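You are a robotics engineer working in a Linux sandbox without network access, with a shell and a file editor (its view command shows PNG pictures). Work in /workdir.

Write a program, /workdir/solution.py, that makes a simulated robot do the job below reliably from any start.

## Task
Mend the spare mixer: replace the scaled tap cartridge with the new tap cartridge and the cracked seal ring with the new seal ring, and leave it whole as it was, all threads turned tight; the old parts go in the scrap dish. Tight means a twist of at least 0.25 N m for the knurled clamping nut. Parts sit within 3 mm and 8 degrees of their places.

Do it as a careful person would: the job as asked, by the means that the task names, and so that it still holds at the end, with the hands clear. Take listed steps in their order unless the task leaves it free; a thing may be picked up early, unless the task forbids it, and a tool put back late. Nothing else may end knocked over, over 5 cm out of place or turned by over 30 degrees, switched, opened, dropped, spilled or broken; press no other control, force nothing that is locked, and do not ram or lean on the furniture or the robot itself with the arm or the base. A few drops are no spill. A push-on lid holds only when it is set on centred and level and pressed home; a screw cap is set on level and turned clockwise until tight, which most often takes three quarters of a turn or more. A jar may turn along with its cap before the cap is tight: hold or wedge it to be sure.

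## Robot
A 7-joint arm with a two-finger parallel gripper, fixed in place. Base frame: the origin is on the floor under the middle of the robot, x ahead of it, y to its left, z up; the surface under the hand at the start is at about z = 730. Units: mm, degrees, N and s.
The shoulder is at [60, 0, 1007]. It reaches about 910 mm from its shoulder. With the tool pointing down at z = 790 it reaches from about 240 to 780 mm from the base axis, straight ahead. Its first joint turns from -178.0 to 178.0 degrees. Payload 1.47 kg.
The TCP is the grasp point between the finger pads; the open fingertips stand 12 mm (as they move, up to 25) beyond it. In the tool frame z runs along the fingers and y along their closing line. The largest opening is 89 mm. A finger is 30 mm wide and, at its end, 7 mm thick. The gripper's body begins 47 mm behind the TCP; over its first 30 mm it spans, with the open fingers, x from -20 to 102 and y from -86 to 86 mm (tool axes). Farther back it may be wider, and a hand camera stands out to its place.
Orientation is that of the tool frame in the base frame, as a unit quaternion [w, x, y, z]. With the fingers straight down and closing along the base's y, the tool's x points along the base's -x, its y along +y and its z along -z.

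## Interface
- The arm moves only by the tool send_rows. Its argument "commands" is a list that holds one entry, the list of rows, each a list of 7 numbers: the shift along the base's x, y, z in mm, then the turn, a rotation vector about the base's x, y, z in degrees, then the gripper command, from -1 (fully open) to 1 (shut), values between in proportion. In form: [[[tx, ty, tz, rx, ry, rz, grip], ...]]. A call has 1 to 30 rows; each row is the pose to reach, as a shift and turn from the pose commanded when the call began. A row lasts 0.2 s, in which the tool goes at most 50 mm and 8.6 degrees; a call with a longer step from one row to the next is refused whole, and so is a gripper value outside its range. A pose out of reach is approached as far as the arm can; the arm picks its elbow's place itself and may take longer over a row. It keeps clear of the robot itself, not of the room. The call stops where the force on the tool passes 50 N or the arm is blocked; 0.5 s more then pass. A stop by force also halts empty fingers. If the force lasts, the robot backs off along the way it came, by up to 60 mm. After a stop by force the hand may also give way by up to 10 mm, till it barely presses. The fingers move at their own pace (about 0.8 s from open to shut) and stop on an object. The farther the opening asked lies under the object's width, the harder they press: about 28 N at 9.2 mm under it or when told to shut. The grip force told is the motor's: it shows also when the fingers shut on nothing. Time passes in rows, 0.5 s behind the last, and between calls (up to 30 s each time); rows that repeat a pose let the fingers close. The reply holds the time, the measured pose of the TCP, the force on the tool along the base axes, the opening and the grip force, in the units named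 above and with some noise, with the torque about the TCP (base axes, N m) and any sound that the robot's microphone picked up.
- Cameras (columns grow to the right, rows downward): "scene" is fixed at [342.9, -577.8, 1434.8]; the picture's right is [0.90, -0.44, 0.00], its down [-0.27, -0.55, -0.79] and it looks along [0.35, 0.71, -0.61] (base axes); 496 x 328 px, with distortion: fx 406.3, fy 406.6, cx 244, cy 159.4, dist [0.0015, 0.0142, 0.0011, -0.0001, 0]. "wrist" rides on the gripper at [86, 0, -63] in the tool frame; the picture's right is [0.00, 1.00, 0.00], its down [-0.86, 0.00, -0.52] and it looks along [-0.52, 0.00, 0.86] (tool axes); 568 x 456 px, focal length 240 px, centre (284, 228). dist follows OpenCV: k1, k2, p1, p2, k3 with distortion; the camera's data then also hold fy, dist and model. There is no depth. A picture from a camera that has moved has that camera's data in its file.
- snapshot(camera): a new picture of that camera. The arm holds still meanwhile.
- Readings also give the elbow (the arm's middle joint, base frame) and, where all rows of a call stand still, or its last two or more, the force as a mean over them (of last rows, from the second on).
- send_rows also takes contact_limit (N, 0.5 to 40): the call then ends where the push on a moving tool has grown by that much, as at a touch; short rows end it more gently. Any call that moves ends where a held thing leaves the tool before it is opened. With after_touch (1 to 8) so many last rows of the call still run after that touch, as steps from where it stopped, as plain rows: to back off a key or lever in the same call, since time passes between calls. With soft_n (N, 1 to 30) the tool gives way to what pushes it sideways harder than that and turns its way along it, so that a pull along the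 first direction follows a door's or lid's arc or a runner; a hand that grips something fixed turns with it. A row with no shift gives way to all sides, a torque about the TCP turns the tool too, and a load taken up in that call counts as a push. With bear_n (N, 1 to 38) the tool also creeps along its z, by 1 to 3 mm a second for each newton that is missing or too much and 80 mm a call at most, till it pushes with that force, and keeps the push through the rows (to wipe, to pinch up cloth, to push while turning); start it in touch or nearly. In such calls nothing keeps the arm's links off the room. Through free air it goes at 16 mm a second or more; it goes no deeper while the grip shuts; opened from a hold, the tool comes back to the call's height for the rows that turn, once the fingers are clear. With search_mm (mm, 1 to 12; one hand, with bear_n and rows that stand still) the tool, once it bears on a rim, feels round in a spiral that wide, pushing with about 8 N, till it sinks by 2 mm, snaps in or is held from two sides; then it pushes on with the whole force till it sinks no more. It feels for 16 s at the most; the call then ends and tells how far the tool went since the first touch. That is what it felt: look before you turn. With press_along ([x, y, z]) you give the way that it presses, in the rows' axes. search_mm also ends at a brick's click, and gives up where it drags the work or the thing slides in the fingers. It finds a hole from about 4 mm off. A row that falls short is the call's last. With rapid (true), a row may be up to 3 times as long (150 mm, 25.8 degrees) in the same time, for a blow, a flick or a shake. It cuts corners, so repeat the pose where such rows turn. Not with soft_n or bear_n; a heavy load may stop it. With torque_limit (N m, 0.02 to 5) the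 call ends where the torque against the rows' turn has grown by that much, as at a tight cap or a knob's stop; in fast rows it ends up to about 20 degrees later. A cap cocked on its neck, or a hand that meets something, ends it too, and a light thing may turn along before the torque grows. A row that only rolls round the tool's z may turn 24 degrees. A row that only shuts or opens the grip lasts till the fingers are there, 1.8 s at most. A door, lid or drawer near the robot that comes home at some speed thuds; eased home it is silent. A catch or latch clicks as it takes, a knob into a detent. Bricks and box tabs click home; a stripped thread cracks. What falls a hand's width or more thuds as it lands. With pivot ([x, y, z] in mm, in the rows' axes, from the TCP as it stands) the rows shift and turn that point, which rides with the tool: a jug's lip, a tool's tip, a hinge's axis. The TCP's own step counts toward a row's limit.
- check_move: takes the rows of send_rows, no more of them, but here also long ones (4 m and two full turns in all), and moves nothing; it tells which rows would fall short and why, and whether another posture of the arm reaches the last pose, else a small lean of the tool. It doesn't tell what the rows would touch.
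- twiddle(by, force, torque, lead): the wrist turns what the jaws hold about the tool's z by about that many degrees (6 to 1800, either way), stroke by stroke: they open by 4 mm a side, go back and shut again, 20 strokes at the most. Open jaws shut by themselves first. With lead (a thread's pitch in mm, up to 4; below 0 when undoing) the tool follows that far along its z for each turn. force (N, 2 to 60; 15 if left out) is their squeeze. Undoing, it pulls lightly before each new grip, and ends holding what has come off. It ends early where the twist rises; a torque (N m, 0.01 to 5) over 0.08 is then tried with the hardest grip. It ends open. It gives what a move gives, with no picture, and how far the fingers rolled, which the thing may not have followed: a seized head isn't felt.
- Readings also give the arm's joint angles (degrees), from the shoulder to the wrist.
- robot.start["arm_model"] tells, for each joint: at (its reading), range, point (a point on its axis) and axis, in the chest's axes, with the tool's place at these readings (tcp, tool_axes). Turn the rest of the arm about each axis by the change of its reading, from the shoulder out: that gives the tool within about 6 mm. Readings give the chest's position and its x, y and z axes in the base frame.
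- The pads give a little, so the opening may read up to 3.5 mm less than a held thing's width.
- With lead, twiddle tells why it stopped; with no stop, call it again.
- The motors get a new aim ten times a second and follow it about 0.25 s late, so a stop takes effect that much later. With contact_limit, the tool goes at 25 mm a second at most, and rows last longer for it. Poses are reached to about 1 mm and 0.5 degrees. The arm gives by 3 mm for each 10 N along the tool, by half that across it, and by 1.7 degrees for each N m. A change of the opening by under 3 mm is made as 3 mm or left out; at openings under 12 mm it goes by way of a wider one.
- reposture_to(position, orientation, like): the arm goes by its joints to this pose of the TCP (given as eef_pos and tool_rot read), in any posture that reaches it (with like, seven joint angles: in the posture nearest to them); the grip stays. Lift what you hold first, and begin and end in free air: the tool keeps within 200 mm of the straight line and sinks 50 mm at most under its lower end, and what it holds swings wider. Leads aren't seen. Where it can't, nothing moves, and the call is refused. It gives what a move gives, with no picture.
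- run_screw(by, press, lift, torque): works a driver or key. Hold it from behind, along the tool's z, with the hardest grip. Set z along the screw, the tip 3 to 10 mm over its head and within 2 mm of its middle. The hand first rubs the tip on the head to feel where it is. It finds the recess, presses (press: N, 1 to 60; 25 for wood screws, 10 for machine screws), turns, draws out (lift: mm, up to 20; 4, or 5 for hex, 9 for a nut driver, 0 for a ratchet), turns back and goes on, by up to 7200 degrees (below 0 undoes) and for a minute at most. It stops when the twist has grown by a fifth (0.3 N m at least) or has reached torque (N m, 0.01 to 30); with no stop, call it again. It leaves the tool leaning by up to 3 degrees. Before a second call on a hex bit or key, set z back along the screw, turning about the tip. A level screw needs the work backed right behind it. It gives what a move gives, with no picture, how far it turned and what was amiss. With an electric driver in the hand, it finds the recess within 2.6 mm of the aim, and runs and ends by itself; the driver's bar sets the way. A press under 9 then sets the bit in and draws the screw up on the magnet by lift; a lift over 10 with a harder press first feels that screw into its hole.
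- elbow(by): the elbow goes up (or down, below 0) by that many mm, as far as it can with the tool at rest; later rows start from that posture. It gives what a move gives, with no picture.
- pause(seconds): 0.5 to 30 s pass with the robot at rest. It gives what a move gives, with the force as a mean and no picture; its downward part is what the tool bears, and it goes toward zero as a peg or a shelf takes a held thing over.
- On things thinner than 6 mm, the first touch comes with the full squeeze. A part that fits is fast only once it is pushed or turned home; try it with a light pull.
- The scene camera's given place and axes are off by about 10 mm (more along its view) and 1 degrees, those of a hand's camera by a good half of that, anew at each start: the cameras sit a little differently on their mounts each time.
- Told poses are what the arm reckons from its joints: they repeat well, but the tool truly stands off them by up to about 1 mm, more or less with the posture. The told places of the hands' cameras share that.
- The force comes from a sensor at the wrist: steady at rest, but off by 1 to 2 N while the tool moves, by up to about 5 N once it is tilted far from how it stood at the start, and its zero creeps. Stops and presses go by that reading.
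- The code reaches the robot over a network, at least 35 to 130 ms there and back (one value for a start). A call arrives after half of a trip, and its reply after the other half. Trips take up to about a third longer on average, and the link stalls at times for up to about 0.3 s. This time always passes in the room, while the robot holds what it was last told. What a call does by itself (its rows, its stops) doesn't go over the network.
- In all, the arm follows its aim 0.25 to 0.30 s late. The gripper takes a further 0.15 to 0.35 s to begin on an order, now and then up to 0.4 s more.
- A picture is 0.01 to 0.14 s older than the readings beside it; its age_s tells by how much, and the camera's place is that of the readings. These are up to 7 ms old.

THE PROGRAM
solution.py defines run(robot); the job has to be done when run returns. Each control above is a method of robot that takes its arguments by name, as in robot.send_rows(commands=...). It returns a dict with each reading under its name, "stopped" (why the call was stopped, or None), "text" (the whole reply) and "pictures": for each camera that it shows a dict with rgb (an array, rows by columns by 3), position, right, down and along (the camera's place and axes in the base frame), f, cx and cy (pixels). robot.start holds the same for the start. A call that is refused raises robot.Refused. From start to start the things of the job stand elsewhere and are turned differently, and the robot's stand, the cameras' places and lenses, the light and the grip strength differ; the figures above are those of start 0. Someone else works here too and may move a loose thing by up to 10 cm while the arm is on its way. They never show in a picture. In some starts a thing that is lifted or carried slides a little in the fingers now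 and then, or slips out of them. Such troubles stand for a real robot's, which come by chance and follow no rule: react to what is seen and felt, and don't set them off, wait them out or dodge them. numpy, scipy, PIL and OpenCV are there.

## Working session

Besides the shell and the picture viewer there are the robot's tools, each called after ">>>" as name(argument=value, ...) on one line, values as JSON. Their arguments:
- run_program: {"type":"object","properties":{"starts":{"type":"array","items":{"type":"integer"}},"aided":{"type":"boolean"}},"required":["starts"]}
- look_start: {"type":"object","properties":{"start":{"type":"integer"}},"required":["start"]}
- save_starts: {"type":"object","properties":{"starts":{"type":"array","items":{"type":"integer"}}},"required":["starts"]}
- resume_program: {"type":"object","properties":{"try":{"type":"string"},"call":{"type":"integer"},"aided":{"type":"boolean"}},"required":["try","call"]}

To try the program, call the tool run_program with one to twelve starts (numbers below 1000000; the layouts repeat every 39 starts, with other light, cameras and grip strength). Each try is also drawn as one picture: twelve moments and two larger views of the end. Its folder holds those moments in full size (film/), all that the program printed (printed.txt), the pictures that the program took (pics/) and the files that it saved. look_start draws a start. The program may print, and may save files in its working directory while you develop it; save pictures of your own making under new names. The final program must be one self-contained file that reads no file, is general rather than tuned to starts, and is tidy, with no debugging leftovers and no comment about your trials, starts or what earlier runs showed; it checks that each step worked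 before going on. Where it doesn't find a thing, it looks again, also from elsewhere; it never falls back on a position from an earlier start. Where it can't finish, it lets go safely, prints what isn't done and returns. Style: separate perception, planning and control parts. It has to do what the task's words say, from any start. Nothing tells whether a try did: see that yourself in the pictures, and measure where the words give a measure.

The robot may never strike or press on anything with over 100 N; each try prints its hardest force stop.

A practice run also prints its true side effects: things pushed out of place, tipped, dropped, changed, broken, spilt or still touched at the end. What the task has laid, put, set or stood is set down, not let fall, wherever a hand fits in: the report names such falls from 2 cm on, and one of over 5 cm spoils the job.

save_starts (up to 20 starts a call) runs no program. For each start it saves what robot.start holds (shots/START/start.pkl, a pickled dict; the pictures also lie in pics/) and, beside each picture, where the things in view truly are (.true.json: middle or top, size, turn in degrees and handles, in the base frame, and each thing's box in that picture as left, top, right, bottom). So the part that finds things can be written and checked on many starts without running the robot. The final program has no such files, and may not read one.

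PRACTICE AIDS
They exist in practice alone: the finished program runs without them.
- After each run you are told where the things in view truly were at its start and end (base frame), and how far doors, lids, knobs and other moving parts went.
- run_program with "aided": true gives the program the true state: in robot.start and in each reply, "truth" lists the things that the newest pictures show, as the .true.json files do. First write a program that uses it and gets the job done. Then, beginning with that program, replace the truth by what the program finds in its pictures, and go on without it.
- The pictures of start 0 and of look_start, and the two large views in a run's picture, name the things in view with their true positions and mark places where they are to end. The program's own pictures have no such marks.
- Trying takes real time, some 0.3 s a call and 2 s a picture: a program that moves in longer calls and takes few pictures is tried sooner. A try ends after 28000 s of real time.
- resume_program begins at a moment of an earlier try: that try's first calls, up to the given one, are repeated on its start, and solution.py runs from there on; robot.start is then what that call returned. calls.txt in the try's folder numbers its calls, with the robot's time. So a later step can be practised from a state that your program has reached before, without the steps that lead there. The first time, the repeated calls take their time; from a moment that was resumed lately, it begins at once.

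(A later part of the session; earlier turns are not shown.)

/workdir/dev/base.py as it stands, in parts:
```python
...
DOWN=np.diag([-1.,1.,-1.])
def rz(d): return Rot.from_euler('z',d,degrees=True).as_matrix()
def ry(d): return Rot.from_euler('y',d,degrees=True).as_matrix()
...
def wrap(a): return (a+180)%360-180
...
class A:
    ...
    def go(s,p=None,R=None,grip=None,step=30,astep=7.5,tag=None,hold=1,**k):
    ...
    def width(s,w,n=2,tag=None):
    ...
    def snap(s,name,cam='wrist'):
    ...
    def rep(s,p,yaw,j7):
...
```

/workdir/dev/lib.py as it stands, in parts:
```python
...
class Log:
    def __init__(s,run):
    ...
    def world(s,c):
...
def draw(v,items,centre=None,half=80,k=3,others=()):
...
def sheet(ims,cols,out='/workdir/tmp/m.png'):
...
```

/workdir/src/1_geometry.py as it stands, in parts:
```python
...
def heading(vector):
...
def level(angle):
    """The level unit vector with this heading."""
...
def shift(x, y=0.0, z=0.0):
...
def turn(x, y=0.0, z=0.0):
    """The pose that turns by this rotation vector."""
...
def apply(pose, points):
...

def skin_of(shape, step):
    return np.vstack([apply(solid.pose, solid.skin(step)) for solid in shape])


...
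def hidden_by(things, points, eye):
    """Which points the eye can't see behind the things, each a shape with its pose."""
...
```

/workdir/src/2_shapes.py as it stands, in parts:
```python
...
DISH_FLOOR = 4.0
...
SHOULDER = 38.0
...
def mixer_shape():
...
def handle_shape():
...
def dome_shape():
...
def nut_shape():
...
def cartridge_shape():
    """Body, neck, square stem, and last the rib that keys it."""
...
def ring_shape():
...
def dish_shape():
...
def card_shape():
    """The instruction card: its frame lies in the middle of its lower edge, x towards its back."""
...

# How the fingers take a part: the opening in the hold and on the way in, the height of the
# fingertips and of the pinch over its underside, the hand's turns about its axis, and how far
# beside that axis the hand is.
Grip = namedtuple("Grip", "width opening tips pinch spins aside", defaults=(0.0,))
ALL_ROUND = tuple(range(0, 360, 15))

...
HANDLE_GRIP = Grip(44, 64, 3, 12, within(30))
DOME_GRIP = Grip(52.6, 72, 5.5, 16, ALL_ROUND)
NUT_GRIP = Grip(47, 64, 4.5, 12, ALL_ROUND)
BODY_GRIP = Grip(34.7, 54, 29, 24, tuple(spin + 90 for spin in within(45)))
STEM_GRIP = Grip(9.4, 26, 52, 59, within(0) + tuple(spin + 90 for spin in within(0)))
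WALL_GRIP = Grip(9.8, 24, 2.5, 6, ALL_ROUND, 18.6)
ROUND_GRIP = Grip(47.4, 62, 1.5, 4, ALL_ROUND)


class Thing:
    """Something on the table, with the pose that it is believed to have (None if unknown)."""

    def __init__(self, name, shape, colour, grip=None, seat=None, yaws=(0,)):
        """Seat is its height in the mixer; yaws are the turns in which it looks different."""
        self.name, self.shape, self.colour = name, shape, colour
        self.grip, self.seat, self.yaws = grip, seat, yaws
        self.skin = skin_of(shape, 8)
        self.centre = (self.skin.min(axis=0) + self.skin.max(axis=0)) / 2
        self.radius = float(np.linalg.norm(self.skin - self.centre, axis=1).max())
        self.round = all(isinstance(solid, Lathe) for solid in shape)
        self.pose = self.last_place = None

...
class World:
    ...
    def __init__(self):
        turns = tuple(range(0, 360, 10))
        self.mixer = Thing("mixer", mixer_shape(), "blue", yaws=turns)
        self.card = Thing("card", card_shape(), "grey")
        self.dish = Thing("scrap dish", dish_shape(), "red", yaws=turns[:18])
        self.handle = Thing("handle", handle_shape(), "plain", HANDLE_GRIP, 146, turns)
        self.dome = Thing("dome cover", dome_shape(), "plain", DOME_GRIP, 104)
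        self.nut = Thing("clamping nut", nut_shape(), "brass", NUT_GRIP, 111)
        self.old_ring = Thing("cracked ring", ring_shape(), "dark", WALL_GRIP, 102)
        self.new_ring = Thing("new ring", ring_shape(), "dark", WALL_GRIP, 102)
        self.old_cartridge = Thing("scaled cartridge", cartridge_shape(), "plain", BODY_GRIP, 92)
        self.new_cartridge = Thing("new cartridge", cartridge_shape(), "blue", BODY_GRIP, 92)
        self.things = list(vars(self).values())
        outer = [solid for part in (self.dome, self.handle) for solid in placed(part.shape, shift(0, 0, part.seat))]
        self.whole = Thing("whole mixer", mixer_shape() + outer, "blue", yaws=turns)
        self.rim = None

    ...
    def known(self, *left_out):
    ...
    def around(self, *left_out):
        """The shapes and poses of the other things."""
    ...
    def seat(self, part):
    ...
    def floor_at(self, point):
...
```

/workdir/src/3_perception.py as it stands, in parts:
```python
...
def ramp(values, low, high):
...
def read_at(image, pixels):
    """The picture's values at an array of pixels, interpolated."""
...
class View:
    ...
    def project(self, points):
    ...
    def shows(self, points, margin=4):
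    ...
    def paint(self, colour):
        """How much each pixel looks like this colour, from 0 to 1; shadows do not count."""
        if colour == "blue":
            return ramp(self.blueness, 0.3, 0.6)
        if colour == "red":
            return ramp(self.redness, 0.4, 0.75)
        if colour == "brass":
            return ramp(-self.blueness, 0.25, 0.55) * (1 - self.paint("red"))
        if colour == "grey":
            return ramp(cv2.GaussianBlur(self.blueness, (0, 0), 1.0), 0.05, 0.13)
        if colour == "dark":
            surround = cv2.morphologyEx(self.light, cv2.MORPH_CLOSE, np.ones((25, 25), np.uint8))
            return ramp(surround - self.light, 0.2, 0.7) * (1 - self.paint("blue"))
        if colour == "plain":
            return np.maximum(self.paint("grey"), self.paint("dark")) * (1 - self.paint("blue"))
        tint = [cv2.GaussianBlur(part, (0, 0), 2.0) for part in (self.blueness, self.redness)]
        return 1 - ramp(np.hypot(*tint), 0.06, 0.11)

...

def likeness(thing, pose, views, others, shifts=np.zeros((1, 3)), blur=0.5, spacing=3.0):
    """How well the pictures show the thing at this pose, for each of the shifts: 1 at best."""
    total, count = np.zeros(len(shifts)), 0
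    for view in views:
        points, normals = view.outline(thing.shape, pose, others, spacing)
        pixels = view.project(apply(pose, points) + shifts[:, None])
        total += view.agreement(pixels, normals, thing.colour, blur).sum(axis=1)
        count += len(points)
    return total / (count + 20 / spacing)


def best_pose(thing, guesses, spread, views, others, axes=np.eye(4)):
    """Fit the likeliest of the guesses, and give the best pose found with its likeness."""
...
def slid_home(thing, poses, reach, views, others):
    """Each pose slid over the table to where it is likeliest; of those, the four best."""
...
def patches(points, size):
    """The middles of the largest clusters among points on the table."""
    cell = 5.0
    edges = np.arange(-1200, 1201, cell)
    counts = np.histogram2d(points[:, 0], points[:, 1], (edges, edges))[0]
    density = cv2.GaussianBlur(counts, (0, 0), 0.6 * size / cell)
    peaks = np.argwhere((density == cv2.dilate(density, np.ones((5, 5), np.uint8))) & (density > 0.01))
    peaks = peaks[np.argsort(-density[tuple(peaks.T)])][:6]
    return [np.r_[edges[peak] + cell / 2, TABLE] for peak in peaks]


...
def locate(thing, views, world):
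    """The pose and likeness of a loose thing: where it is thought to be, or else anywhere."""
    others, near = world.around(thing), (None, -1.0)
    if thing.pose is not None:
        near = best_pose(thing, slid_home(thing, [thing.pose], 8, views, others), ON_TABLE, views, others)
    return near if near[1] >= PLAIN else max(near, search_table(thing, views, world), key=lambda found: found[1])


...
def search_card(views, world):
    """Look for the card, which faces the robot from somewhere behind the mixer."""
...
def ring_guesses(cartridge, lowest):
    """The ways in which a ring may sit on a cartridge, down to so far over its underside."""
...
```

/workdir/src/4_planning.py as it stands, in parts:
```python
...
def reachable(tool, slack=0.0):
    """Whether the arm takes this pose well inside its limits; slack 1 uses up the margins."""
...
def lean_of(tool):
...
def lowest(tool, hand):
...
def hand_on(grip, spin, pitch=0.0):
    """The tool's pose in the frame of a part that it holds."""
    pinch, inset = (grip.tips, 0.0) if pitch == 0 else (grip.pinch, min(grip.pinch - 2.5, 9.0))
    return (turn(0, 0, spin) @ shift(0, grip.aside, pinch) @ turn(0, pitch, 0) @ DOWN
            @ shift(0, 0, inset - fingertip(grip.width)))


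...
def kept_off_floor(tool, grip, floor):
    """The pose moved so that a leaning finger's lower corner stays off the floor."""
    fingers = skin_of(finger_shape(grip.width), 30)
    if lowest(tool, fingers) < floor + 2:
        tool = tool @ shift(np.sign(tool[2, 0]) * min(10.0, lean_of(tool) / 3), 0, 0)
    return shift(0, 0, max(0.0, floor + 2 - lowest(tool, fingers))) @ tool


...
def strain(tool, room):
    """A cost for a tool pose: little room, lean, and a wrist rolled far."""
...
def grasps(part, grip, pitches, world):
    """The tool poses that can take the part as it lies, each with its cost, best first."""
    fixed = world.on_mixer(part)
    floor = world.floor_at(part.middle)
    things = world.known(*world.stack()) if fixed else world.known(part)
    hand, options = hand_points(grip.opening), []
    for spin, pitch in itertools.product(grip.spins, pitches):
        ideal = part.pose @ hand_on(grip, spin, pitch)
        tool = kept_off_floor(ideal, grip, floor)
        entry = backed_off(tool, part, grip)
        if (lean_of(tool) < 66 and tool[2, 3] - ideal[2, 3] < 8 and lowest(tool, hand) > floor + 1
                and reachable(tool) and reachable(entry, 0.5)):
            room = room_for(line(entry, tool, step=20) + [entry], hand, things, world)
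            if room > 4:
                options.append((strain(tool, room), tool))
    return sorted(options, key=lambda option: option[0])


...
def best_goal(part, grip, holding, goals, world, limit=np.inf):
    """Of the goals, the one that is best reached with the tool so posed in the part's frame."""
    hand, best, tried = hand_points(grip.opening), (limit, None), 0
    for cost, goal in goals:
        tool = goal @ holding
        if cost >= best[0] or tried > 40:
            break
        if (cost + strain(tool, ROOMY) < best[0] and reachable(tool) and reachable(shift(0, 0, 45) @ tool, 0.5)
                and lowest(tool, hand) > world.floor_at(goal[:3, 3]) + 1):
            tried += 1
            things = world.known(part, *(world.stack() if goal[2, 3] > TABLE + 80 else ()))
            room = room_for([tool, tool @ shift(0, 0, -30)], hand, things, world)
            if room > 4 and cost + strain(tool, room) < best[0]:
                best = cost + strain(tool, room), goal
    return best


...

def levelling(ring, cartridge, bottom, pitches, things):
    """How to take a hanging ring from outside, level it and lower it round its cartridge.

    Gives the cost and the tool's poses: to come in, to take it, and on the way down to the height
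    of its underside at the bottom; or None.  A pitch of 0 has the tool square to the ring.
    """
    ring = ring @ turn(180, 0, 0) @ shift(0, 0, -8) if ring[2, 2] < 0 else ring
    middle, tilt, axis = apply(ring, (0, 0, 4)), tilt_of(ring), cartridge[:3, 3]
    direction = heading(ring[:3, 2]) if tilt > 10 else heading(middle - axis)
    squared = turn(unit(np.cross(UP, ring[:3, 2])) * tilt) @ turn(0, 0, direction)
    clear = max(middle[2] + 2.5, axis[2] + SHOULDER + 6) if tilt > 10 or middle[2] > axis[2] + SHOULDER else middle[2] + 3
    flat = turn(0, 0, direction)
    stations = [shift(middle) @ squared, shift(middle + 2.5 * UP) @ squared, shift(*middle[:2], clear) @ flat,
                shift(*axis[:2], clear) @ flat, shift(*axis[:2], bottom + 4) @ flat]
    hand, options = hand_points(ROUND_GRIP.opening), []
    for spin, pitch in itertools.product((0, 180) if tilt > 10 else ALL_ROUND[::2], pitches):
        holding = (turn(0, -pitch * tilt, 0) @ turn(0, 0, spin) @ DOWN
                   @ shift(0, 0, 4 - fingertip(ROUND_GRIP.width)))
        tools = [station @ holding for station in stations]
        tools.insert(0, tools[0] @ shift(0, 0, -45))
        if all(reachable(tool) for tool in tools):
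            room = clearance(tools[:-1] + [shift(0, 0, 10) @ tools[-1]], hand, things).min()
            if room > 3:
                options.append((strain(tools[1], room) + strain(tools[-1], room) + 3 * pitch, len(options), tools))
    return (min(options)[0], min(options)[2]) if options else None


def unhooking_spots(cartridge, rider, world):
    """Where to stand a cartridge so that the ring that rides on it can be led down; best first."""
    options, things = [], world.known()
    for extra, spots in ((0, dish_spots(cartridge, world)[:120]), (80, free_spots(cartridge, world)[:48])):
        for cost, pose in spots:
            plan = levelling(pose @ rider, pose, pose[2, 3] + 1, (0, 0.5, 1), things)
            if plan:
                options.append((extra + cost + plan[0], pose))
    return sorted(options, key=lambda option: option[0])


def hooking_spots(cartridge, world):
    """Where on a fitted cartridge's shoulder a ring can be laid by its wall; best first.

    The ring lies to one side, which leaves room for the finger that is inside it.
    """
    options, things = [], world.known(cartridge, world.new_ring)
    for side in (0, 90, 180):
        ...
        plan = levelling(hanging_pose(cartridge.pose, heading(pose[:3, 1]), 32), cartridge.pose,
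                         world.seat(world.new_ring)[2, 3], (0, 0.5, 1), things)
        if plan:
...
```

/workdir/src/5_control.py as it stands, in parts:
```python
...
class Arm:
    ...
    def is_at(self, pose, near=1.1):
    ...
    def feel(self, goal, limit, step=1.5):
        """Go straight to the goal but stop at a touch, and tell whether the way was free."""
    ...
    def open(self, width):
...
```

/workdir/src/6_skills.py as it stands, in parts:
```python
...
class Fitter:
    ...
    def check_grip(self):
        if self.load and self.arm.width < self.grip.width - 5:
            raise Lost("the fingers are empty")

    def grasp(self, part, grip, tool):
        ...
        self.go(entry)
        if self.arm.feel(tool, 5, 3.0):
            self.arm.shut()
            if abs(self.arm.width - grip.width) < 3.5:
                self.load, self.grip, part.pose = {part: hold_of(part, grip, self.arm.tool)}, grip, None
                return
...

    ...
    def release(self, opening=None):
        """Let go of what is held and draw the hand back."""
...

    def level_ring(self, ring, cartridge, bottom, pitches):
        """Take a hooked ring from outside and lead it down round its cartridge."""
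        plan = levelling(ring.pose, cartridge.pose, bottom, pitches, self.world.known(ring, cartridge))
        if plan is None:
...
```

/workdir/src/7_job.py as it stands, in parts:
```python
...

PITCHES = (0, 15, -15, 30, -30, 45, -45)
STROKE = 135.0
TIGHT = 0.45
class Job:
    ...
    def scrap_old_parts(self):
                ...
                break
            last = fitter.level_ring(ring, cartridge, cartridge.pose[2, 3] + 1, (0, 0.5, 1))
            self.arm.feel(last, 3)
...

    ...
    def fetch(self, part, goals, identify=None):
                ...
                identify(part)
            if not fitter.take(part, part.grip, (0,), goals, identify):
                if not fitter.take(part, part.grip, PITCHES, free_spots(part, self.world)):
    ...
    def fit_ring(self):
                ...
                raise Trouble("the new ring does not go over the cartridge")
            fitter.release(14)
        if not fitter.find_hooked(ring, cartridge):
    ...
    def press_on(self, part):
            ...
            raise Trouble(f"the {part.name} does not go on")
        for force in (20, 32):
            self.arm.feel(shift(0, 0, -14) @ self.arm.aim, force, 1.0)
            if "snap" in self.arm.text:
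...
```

```bash
cd /workdir; cat > dev/e24.py <<'E'
def run(robot):
    a=A(robot); a.snap('z','scene'); T=a.truth
    x,y=T['new seal ring']['centre'][:2]
    a.rep([x,y,900],-180,0)
    def ring():
        r=a.r.snapshot(camera='wrist')
        for t in r.get('truth',[]): a.truth[t['name']]=t
        return a.truth['new seal ring']
    pitch,dz={506:(18,0),555:(-18,-1),471:(18,1)}[int(x)]
    for i in range(16):
        t=ring(); x,y=t['centre'][:2]
        yaw=t['yaw']+180+i*1.5; yaw=-180+wrap(4*(yaw+180))/4
        R=rz(yaw)@ry(pitch)@DOWN
        up=R[:,0]*np.sign(R[2,0])
        corner=np.array([x,y,732+dz])+20.6*R[:,1]-9*up*[1,1,0]
        p=corner+15*up-24.5*R[:,2]
        a.width(22); a.go(p+[0,0,25],R); a.go(p,step=10); a.width(0,2); w,g=a.w,a.last['gripper_force']
        a.go(p+[0,0,20],step=10); a.go(p+[30,0,60]); a.go(p+[0,0,20]); t1=ring()
        a.go(p+[0,0,0.5],step=5); a.width(13); a.go(p+[0,0,25],step=8); t2=ring()
        print(i,'rel %.1f'%wrap(yaw-t['yaw']),'w',w,'g',g,'up',np.array(t1['centre'])-[x,y,754],t1['tilt'],'after',t2['centre'][2],'STUCK' if t2['centre'][2]>740 else '')
        if t2['centre'][2]>740: break
E
cat dev/base.py dev/e24.py > solution.py
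```

```text
(no output)
```

>>> run_program(starts=[1,0,24], aided=true)

```text
start 1: the program ran to its end; ended at 224 s after 210 calls; force stops 0; side effects: none; picture: runs/033_start1/film.png
truly, at the start (base frame, mm): new tap cartridge middle [714.0, 239.0, 764.0], turned -175.0 degrees; new seal ring middle [506.0, 96.0, 734.0], turned 70.0 degrees; dome cover middle [615.0, 8.0, 854.0], turned -90.0 degrees; tap handle middle [615.0, -31.0, 889.0], turned -90.0 degrees; scrap dish top [632.0, -182.0, 734.0], turned -67.0 degrees
truly, at the end (base frame, mm): new tap cartridge middle [714.0, 239.0, 764.0], turned -175.0 degrees; new seal ring middle [474.0, 117.0, 734.0], turned 157.0 degrees; dome cover middle [615.0, 8.0, 854.0], turned -90.0 degrees; tap handle middle [615.0, -31.0, 889.0], turned -90.0 degrees; scrap dish top [632.0, -182.0, 734.0], turned -67.0 degrees; scrap dish middle [632.0, -182.0, 744.0], turned -67.0 degrees; tap leaflet middle [862.0, -129.0, 863.0], turned -88.0 degrees
[2 rep] p=[505.8  96.8 900. ] y=180.0 F=[ 0.1  0.1 -0.1] Tz=0.0 w=88.9 g=0 j7=12 
0 rel 90.0 w 4.7 g 25.9 up [-3.  3.  0.] 3 after 734.0 
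1 rel 91.5 w 4.7 g 26.5 up [-2.  2.  1.] 3 after 734.0 
2 rel 93.0 w 4.3 g 26.6 up [-2.  2.  0.] 1 after 734.0 
3 rel 94.5 w 4.7 g 25.9 up [-2.  2.  1.] 1 after 734.0 
4 rel 96.0 w 4.7 g 26.1 up [-3.  1.  0.] 1 after 734.0 
5 rel 97.5 w 4.7 g 26.7 up [-2.  1.  0.] 1 after 734.0 
6 rel 99.0 w 4.7 g 26.1 up [-3.  1.  0.] 2 after 734.0 
7 rel 100.5 w 5.1 g 26.1 up [-2.  0.  1.] 1 after 734.0 
8 rel 102.0 w 4.7 g 26.3 up [-2.  0.  0.] 1 after 734.0 
9 rel 103.5 w 4.3 g 26.1 up [-3.  0.  1.] 2 after 734.0 
10 rel 15.0 w 4.7 g 26.5 up [-1.  3.  0.] 1 after 734.0 
11 rel 16.5 w 5.5 g 27.0 up [0. 2. 1.] 1 after 734.0 
12 rel 18.0 w 5.1 g 27.0 up [-1.  2.  1.] 1 after 734.0 
13 rel 19.5 w 5.1 g 26.6 up [-2.  2.  1.] 4 after 734.0 
14 rel 21.0 w 4.3 g 25.5 up [-3.  3.  0.] 1 after 734.0 
15 rel 22.5 w 4.7 g 26.4 up [-3.  2.  0.] 0 after 734.0

start 0: the program ran to its end; ended at 237 s after 210 calls; force stops 0; side effects: none; picture: runs/033_start0/film.png
truly, at the start (base frame, mm): new tap cartridge middle [674.0, 258.0, 764.0], turned 98.0 degrees; new seal ring middle [471.0, 36.0, 734.0], turned 53.0 degrees; dome cover middle [665.0, 58.0, 854.0], turned -90.0 degrees; tap handle middle [665.0, 19.0, 889.0], turned -90.0 degrees; scrap dish top [706.0, -168.0, 734.0], turned -92.0 degrees
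truly, at the end (base frame, mm): new tap cartridge middle [674.0, 258.0, 764.0], turned 98.0 degrees; new seal ring middle [413.0, 43.0, 734.0], turned -147.0 degrees; dome cover middle [665.0, 58.0, 854.0], turned -90.0 degrees; tap handle middle [665.0, 19.0, 889.0], turned -90.0 degrees; scrap dish top [706.0, -168.0, 734.0], turned -92.0 degrees; scrap dish middle [706.0, -168.0, 744.0], turned -92.0 degrees
[2 rep] p=[471.   35.5 899.9] y=-179.8 F=[ 0.1 -0.2 -0.5] Tz=0.0 w=88.8 g=0 j7=5 
0 rel 90.0 w 4.3 g 26.7 up [-1.  2.  0.] 1 after 734.0 
1 rel 91.5 w 4.1 g 25.8 up [-4.  4.  0.] 2 after 734.0 
2 rel 93.0 w 4.1 g 25.9 up [-4.  2.  0.] 2 after 734.0 
3 rel 94.5 w 4.1 g 26.1 up [-3.  1.  0.] 0 after 734.0 
4 rel 96.0 w 4.1 g 26.3 up [-3.  1.  1.] 2 after 734.0 
5 rel 97.5 w 4.1 g 25.1 up [-4.  0.  0.] 1 after 734.0 
6 rel 99.0 w 3.6 g 26.1 up [-4. -1.  1.] 2 after 734.0 
7 rel 100.5 w 3.6 g 25.1 up [-4. -2. -1.] 2 after 734.0 
8 rel 12.0 w 4.1 g 25.8 up [-2.  3. -1.] 4 after 734.0 
9 rel 13.5 w 3.6 g 25.0 up [-3.  4. -1.] 3 after 734.0 
10 rel 15.0 w 3.6 g 25.5 up [-4.  2. -3.] 6 after 734.0 
11 rel 16.5 w 4.1 g 26.0 up [-5.  1. -3.] 7 after 734.0 
12 rel 18.0 w 4.3 g 25.8 up [-4.  0.  0.] 1 after 734.0 
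13 rel 19.5 w 4.1 g 25.8 up [-5.  0.  0.] 2 after 734.0 
14 rel 21.0 w 4.3 g 26.1 up [-4. -1.  0.] 1 after 734.0 
15 rel 22.5 w 4.1 g 25.3 up [-4. -3. -1.] 2 after 734.0

start 24: the program ran to its end; ended at 247 s after 210 calls; force stops 0; side effects: none; picture: runs/033_start24/film.png
truly, at the start (base frame, mm): new tap cartridge middle [459.0, 102.0, 764.0], turned 127.0 degrees; new seal ring middle [555.0, 231.0, 734.0], turned 136.0 degrees; dome cover middle [615.0, 8.0, 854.0], turned -90.0 degrees; tap handle middle [615.0, -31.0, 889.0], turned -90.0 degrees; scrap dish top [616.0, -257.0, 734.0], turned -78.0 degrees
truly, at the end (base frame, mm): new tap cartridge middle [459.0, 102.0, 764.0], turned 127.0 degrees; new seal ring middle [595.0, 229.0, 734.0], turned 139.0 degrees; dome cover middle [615.0, 8.0, 854.0], turned -90.0 degrees; tap handle middle [615.0, -31.0, 889.0], turned -90.0 degrees; scrap dish top [616.0, -257.0, 734.0], turned -78.0 degrees; tap leaflet middle [804.0, 76.0, 863.0], turned -100.0 degrees
[2 rep] p=[555.8 231.  899.9] y=180.0 F=[-0.1  0.2 -0.2] Tz=0.0 w=88.8 g=0 j7=24 
0 rel 0.0 w 5.6 g 27.2 up [0. 0. 0.] 1 after 734.0 
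1 rel 1.5 w 5.6 g 27.6 up [ 1. -1.  0.] 1 after 734.0 
2 rel 3.0 w 5.6 g 26.6 up [0. 0. 0.] 1 after 734.0 
3 rel 4.5 w 5.6 g 26.6 up [0. 0. 0.] 1 after 734.0 
!! stopped in row 1: the held thing left the tool; the commanded pose is now the measured one .8, 19.2, 64.4, 41.7]
elbow: [256.0, 73.0, 1218.9]
joints allow a turn about the tool's z of: [150.0, -260.0]
chest position: [0.1, -0.1, 1007.1]
chest axes: [[1.0, 0.0, 0.0], [0.0, 1.0, 0.0], [0.0, 0.0, 1.0]]
stopped in row 1: the held thing left the tool; the commanded pose is now the measured one
4 rel 6.0 w 5.6 g 27.3 up [ 34.   0. -20.] 0 after 734.0 
5 rel 7.5 w 5.6 g 26.7 up [0. 0. 1.] 2 after 734.0 
6 rel 9.0 w 6.0 g 27.0 up [0. 0. 0.] 1 after 734.0 
7 rel 10.5 w 6.0 g 26.8 up [-1.  0.  0.] 1 after 734.0 
8 rel 12.0 w 6.0 g 27.0 up [0. 0. 0.] 3 after 734.0 
9 rel 13.5 w 6.0 g 27.6 up [0. 0. 1.] 3 after 734.0 
10 rel 15.0 w 6.0 g 27.6 up [0. 0. 1.] 3 after 734.0 
11 rel 16.5 w 5.6 g 27.0 up [ 0.  0. -1.] 3 after 734.0 
12 rel 18.0 w 5.6 g 26.9 up [1. 0. 1.] 4 after 734.0 
13 rel 19.5 w 4.8 g 26.3 up [ 1.  0. -1.] 3 after 734.0 
14 rel 21.0 w 5.6 g 27.1 up [0. 0. 0.] 1 after 734.0 
15 rel 22.5 w 5.6 g 26.7 up [0. 1. 0.] 1 after 734.0
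```

```bash
cd /workdir; cat > dev/ed.py <<'E'
def sub(f,a,b,n=1):
    f='/workdir/src/'+[x for x in __import__('os').listdir('/workdir/src') if x.startswith(str(f))][0]
    s=open(f).read(); assert s.count(a)>=1,(f,a); open(f,'w').write(s.replace(a,b) if n==0 else s.replace(a,b,n))
E
python3 - <<'E'
exec(open('dev/ed.py').read())
sub(1,'''def skin_of(''','''def circles(*outline):
    """Points round the z axis at each radius and height."""
    return np.array([radius * level(angle) + UP * z for radius, z in outline for angle in range(0, 360, 20)])


def lattice(xs, ys, zs):
    return np.array(list(itertools.product(xs, ys, zs)), float)


def skin_of(''')
sub(2,'''# How the fingers take a part: the opening in the hold and on the way in, the height of the
# fingertips and of the pinch over its underside, the hand's turns about its axis, and how far
# beside that axis the hand is.
Grip = namedtuple("Grip", "width opening tips pinch spins aside", defaults=(0.0,))
''','''# How the fingers take a part: the opening in the hold and on the way in, the height over its
# underside of upright fingertips and of a slanting pinch, the hand's turns about its axis, the
# slants in which it can be fitted and those in which it can be moved at all, how far beside its
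# axis the hand is, and how near the fingers come to the floor.
SLANTS = (30, -30, 45, -45)
Grip = namedtuple("Grip", "width opening tips pinch spins fitting moving aside floor",
                  defaults=((0,), (0, 15, -15, *SLANTS), 0.0, 2.0))
''')
sub(2,'''WALL_GRIP = Grip(9.8, 24, 2.5, 6, ALL_ROUND, 18.6)
''','''ROUND_GRIP = Grip(47.4, 62, 1.5, 4, ALL_ROUND)
# An empty ring gives way, so it is taken by its wall.  A whole finger would wedge in its bore:
# the hand slants and dips only a corner in.
WALL_GRIP = Grip(5.6, 22, 0, 3, ALL_ROUND, (18, -18), (18, -18, *SLANTS), 20.7, 0.5)
''')
sub(2,'''
ROUND_GRIP = Grip(47.4, 62, 1.5, 4, ALL_ROUND)


''','''


''')
sub(2,'''    def __init__(self, name, shape, colour, grip=None, seat=None, yaws=(0,)):
        """Seat is its height in the mixer; yaws are the turns in which it looks different."""
        self.name, self.shape, self.colour = name, shape, colour''','''    def __init__(self, name, shape, colour="plain", face=(), grip=None, seat=None, yaws=(0,)):
        """The face is a set of points that show the colour, the seat its height in the mixer, and
        the yaws are the turns in which it looks different."""
        self.name, self.shape, self.colour, self.face = name, shape, colour, face''')
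s=open('src/2_shapes.py').read()
a=s.index('        self.mixer = Thing('); b=s.index('        self.things = list')
s=s[:a]+'''        stand = lattice((-40, -32, 32, 40), (-32, -16, 0, 16, 32), (38.6,))
        paper = apply(turn(0, 27, 0), lattice((0,), range(-195, 196, 30), (15, 50, 90)))
        tray = lattice(range(-66, 67, 22), range(-45, 46, 18), (DISH_FLOOR,))
        rubber = circles((22, 0), (23.6, 4), (22, 8))
        self.mixer = Thing("mixer", mixer_shape(), "blue", stand)
        self.card = Thing("card", card_shape(), "grey", paper)
        self.dish = Thing("scrap dish", dish_shape(), "red", tray, yaws=turns[:18])
        self.handle = Thing("handle", handle_shape(), grip=HANDLE_GRIP, seat=146, yaws=turns)
        self.dome = Thing("dome cover", dome_shape(), grip=DOME_GRIP, seat=104)
        self.nut = Thing("clamping nut", nut_shape(), "brass", circles((23.4, 12), (18, 23)), NUT_GRIP, 111)
        self.old_ring = Thing("cracked ring", ring_shape(), "dark", rubber, WALL_GRIP, 102)
        self.new_ring = Thing("new ring", ring_shape(), "dark", rubber, WALL_GRIP, 102)
        self.old_cartridge = Thing("scaled cartridge", cartridge_shape(), grip=BODY_GRIP, seat=92)
        self.new_cartridge = Thing("new cartridge", cartridge_shape(), "blue",
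                                   circles((17.3, 30), (15, SHOULDER)), BODY_GRIP, 92)
'''+s[b:]
s=s.replace('outer, "blue", yaws=turns)','outer, "blue", stand, yaws=turns)')
open('src/2_shapes.py','w').write(s)
sub(3,'''def likeness(thing, pose, views, others, shifts=np.zeros((1, 3)), blur=0.5, spacing=3.0):''','''def filling(thing, pose, views, others, shifts=np.zeros((1, 3))):
    """How much of the thing's face shows its colour, for each of the shifts."""
    total, count = np.full(len(shifts), 0.5), 1
    for view in views if len(thing.face) else ():
        points = apply(pose, thing.face)
        points = points[view.shows(points) & ~hidden_by([(thing.shape, pose), *view.hand, *others], points, view.eye)]
        total += read_at(view.paint(thing.colour), view.project(points + shifts[:, None])).sum(axis=1)
        count += len(points)
    return total / count


def likeness(thing, pose, views, others, shifts=np.zeros((1, 3)), blur=0.5, spacing=3.0):''')
sub(3,"    return total / (count + 20 / spacing)","    return total / (count + 20 / spacing) * ramp(filling(thing, pose, views, others, shifts), 0.1, 0.5)")
sub(3,'''        """How much each pixel looks like this colour, from 0 to 1; shadows do not count."""
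        if colour == "blue":''','''        """How much each pixel looks like this colour, from 0 to 1; shadows do not count."""
        if colour not in self.fields:
            self.fields[colour] = self.measure(colour)
        return self.fields[colour]

    def measure(self, colour):
        if colour == "blue":''')
sub(3,"near = best_pose(thing, slid_home(thing, [thing.pose], 8, views, others), ON_TABLE, views, others)","guesses = [thing.pose, *slid_home(thing, [thing.pose], 8, views, others)]\n        near = best_pose(thing, guesses, ON_TABLE, views, others)")
sub(3,"[tuple(peaks.T)])][:6]","[tuple(peaks.T)])][:8]")
sub(4,'''    pinch, inset = (grip.tips, 0.0) if pitch == 0 else (grip.pinch, min(grip.pinch - 2.5, 9.0))''','''    pinch, inset = (grip.tips, 0.0) if pitch == 0 else (grip.pinch, min(grip.pinch - 2.5, 9.0))''')
sub(4,'''    if lowest(tool, fingers) < floor + 2:
        tool = tool @ shift(np.sign(tool[2, 0]) * min(10.0, lean_of(tool) / 3), 0, 0)
    return shift(0, 0, max(0.0, floor + 2 - lowest(tool, fingers))) @ tool''','''    if lowest(tool, fingers) < floor + grip.floor:
        tool = tool @ shift(np.sign(tool[2, 0]) * min(13.0, lean_of(tool) / 3), 0, 0)
    return shift(0, 0, max(0.0, floor + grip.floor - lowest(tool, fingers))) @ tool''')
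sub(4,"lowest(tool, hand) > floor + 1\n","lowest(tool, hand) > floor - 1\n")
sub(4,"world.floor_at(goal[:3, 3]) + 1):","world.floor_at(goal[:3, 3]) - 1):")
sub(4,"def levelling(ring, cartridge, bottom, pitches, things):","def levelling(ring, cartridge, bottom, things, margin):")
sub(4,"    of its underside at the bottom; or None.  A pitch of 0 has the tool square to the ring.","    of its underside at the bottom; or None if that leaves less room than the margin.")
sub(4,"ALL_ROUND[::2], pitches):","ALL_ROUND[::2], (0, 0.5, 1)):")
sub(4,"            if room > 3:\n                options.append((strain(tools[1]","            if room > margin:\n                options.append((strain(tools[1]")
sub(4,"        if all(reachable(tool) for tool in tools):","        if all(reachable(tool, 1 - margin / 6) for tool in tools):")
sub(4,"pose[2, 3] + 1, (0, 0.5, 1), things)","pose[2, 3] + 1, things, 6)")
sub(4,"[2, 3], (0, 0.5, 1), things)","[2, 3], things, 6)")
sub(6,"def level_ring(self, ring, cartridge, bottom, pitches):","def level_ring(self, ring, cartridge, bottom):")
sub(6,"bottom, pitches, self.world.known(ring, cartridge))","bottom, self.world.known(ring, cartridge), 1)")
sub(6,'''        if self.arm.feel(tool, 5, 3.0):
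''','''        self.arm.feel(tool, 5, 3.0)
        if self.arm.is_at(tool, 2.5):
''')
sub(6,"self.arm.width < self.grip.width - 5:","self.arm.width < max(self.grip.width - 5, 1.5):")
sub(7,", (0, 0.5, 1))",")",0)
sub(7,"PITCHES = (0, 15, -15, 30, -30, 45, -45)\n","")
sub(7,"PITCHES","part.grip.moving",0)
sub(7,"part.grip, (0,), goals, identify)","part.grip, part.grip.fitting, goals, identify)")
sub(7,"fitter.release(14)","fitter.release(13)")
sub(7,'''        for force in (20, 32):
            self.arm.feel(shift(0, 0, -14) @ self.arm.aim, force, 1.0)''','''        for force in (18, 28, 38):
            self.arm.feel(shift(0, 0, -force * 0.95) @ self.arm.aim, force, force / 30)''')
E
grep -n "GRIP =" src/2_shapes.py
cat > dev/t7.py <<'E'
exec(open('/workdir/dev/lib.py').read())
for run in ('031_start13','031_start1/'):
    L=Log(run); cs=list(L.E); w=L.world(cs[3]); V=[L.view(c,w) for c in cs[:7]]
    t=time.time(); c,q=search_card(V[:3],w); print('card',q,apply(c,(67.4,0,132)),heading(c[:3,0]),time.time()-t)
    w=L.world(cs[9]); w.card.pose=c
    c2,q=best_pose(w.card,[c],(8,8,0,0,0,3),V,w.around(w.card)); print('card',q,apply(c2,(67.4,0,132)),heading(c2[:3,0]), filling(w.card,c2,V,w.around(w.card)))
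    for t in (w.dish,w.new_cartridge,w.new_ring): t.pose=None
    for t in (w.dish,w.new_cartridge,w.new_ring):
        p,q=locate(t,V[3:],w); print(t.name,q,p[:3,3],filling(t,p,V[3:],w.around(t))); t.pose=p
    if '13' in run:
        sheet([draw(v,w.around(),None,0,0.8) for v in V[1:]],3)
        w=L.world(176); V=[L.view(176,w),L.view(178,w)]
        p,q=best_pose(w.new_ring,ring_guesses(w.new_cartridge.pose,10),HANGING,V,w.around()); print('no ring',q,p[:3,3],filling(w.new_ring,p,V,w.around()),likeness(w.new_ring,w.seat(w.new_ring),V,w.around()),filling(w.new_ring,w.seat(w.new_ring),V,w.around()))
        for cs in ((96,98),(115,117),(142,144)):
            w=L.world(cs[0]); V=[L.view(c,w) for c in cs]
            p,q=best_pose(w.old_ring,ring_guesses(w.old_cartridge.pose,0),HANGING,V,w.around()); print('old ring',q,p[:3,3],filling(w.old_ring,p,V,w.around()))
E
python3 dev/t7.py
```

```text
114:HANDLE_GRIP = Grip(44, 64, 3, 12, within(30))
115:DOME_GRIP = Grip(52.6, 72, 5.5, 16, ALL_ROUND)
116:NUT_GRIP = Grip(47, 64, 4.5, 12, ALL_ROUND)
117:BODY_GRIP = Grip(34.7, 54, 29, 24, tuple(spin + 90 for spin in within(45)))
118:STEM_GRIP = Grip(9.4, 26, 52, 59, within(0) + tuple(spin + 90 for spin in within(0)))
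119:ROUND_GRIP = Grip(47.4, 62, 1.5, 4, ALL_ROUND)
122:WALL_GRIP = Grip(5.6, 22, 0, 3, ALL_ROUND, (18, -18), (18, -18, *SLANTS), 20.7, 0.5)
card 0.39404978425004256 [820.13 -59.58 862.  ] -9.146412717806848 2.3030271530151367
card 0.3154938039970988 [817.82 -59.98 862.  ] -8.486740354737828 [0.98]
scrap dish 0.41716767669624916 [ 608.63 -198.4   730.  ] [0.73]
new cartridge 0.324760115922354 [521.53 267.72 730.  ] [0.74]
new ring 0.4520018762525578 [521.12  96.45 730.  ] [0.78]
no ring 0.11898287735198829 [613.26  57.53 836.24] [0.26] [0.04] [0.16]
old ring 0.39568142934534023 [616.34  58.43 850.43] [0.48]
old ring 0.1411355262355828 [ 600.42 -211.92  742.61] [0.34]
old ring 0.18670652484153205 [ 600.82 -212.05  736.76] [0.29]Traceback (most recent call last):
  File "/workdir/dev/t7.py", line 3, in <module>
    L=Log(run); cs=list(L.E); w=L.world(cs[3]); V=[L.view(c,w) for c in cs[:7]]
  File "<string>", line 7, in __init__
FileNotFoundError: [Errno 2] No such file or directory: '/workdir/runs/031_start1/film/log.pkl'
```

View /workdir/tmp/m.png

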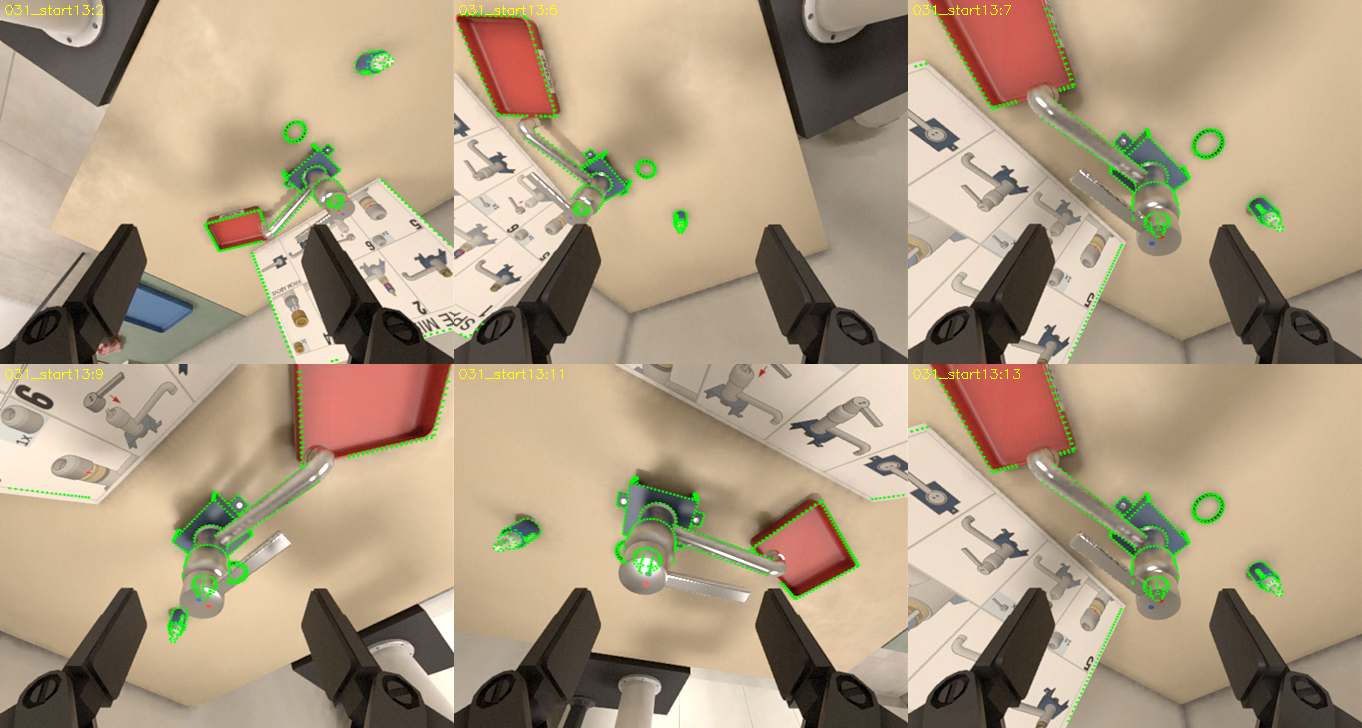

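```bash
cd /workdir && ls -la . src dev | head -100 && wc -l src/*.py && cat dev/build.sh && cat dev/ed.py
```

```text
.:
total 48
drwxr-xr-x 10 agent agent 4096 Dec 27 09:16 .
drwxr-xr-x 22 root  root  4096 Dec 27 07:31 ..
drwxr-xr-x  2 agent agent 4096 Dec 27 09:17 __pycache__
drwxr-xr-x  2 agent agent 4096 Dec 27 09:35 dev
drwxr-xr-x  2 agent agent 4096 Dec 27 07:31 pics
drwxr-xr-x 40 agent agent 4096 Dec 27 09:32 runs
drwxr-xr-x 41 agent agent 4096 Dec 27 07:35 shots
-rw-r--r--  1 agent agent 5552 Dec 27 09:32 solution.py
drwxr-xr-x  2 agent agent 4096 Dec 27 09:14 src
drwxr-xr-x  3 agent agent 4096 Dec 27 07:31 start0
drwxr-xr-x  2 agent agent 4096 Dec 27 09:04 tmp

dev:
total 180
drwxr-xr-x  2 agent agent 4096 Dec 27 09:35 .
drwxr-xr-x 10 agent agent 4096 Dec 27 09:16 ..
-rw-r--r--  1 agent agent 4446 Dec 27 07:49 base.py
-rwxr-xr-x  1 agent agent  141 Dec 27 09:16 build.sh
-rw-r--r--  1 agent agent 5841 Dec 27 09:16 debug.py
-rw-r--r--  1 agent agent  886 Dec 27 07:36 e1.py
-rw-r--r--  1 agent agent  513 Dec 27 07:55 e10.py
-rw-r--r--  1 agent agent  471 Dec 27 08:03 e11.py
-rw-r--r--  1 agent agent  934 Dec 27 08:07 e12.py
-rw-r--r--  1 agent agent  928 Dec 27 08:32 e13.py
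-rw-r--r--  1 agent agent  845 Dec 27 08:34 e14.py
-rw-r--r--  1 agent agent 1306 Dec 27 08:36 e15.py
-rw-r--r--  1 agent agent  822 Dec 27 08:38 e16.py
-rw-r--r--  1 agent agent 1239 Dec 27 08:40 e17.py
-rw-r--r--  1 agent agent 1059 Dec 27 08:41 e18.py
-rw-r--r--  1 agent agent 1103 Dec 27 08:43 e19.py
-rw-r--r--  1 agent agent  585 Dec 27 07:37 e2.py
-rw-r--r--  1 agent agent  672 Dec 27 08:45 e20.py
-rw-r--r--  1 agent agent  972 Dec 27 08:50 e21.py
-rw-r--r--  1 agent agent  619 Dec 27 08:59 e22.py
-rw-r--r--  1 agent agent 1347 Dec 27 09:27 e23.py
-rw-r--r--  1 agent agent 1106 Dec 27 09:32 e24.py
-rw-r--r--  1 agent agent  896 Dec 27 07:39 e3.py
-rw-r--r--  1 agent agent  377 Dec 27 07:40 e4.py
-rw-r--r--  1 agent agent  842 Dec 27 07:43 e5.py
-rw-r--r--  1 agent agent  758 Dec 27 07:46 e6.py
-rw-r--r--  1 agent agent  778 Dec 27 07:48 e7.py
-rw-r--r--  1 agent agent 1530 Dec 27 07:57 e8.py
-rw-r--r--  1 agent agent  220 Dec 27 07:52 e9.py
-rw-r--r--  1 agent agent  237 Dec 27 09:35 ed.py
-rw-r--r--  1 agent agent  918 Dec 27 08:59 lay.py
-rw-r--r--  1 agent agent 2399 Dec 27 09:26 lib.py
-rw-r--r--  1 agent agent  558 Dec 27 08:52 meas.py
-rw-r--r--  1 agent agent  807 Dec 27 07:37 mt.py
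-rw-r--r--  1 agent agent 4072 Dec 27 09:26 oldlib.py
-rw-r--r--  1 agent agent  598 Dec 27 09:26 show.py
-rw-r--r--  1 agent agent  667 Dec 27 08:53 t1.py
-rw-r--r--  1 agent agent  995 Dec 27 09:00 t2.py
-rw-r--r--  1 agent agent 1287 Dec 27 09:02 t3.py
-rw-r--r--  1 agent agent 1806 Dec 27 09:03 t4.py
-rw-r--r--  1 agent agent 1710 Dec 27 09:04 t5.py
-rw-r--r--  1 agent agent 1090 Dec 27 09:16 t6.py
-rw-r--r--  1 agent agent 1350 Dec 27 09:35 t7.py

src:
total 108
drwxr-xr-x  2 agent agent  4096 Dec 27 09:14 .
drwxr-xr-x 10 agent agent  4096 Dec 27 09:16 ..
-rw-r--r--  1 agent agent   550 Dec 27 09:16 0_head.py
-rw-r--r--  1 agent agent  9119 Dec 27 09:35 1_geometry.py
-rw-r--r--  1 agent agent 10112 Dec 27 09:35 2_shapes.py
-rw-r--r--  1 agent agent 19650 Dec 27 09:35 3_perception.py
-rw-r--r--  1 agent agent 18229 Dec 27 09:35 4_planning.py
-rw-r--r--  1 agent agent  4280 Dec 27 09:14 5_control.py
-rw-r--r--  1 agent agent 12166 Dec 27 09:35 6_skills.py
-rw-r--r--  1 agent agent 10815 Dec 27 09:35 7_job.py
   18 src/0_head.py
  227 src/1_geometry.py
  221 src/2_shapes.py
  388 src/3_perception.py
  373 src/4_planning.py
  102 src/5_control.py
  261 src/6_skills.py
  255 src/7_job.py
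 1845 total
#!/bin/sh
cd /workdir
cat src/[0-8]_*.py > solution.py
[ "$1" = final ] || cat dev/debug.py >> solution.py
python3 -m py_compile solution.py
def sub(f,a,b,n=1):
    f='/workdir/src/'+[x for x in __import__('os').listdir('/workdir/src') if x.startswith(str(f))][0]
    s=open(f).read(); assert s.count(a)>=1,(f,a); open(f,'w').write(s.replace(a,b) if n==0 else s.replace(a,b,n))
```

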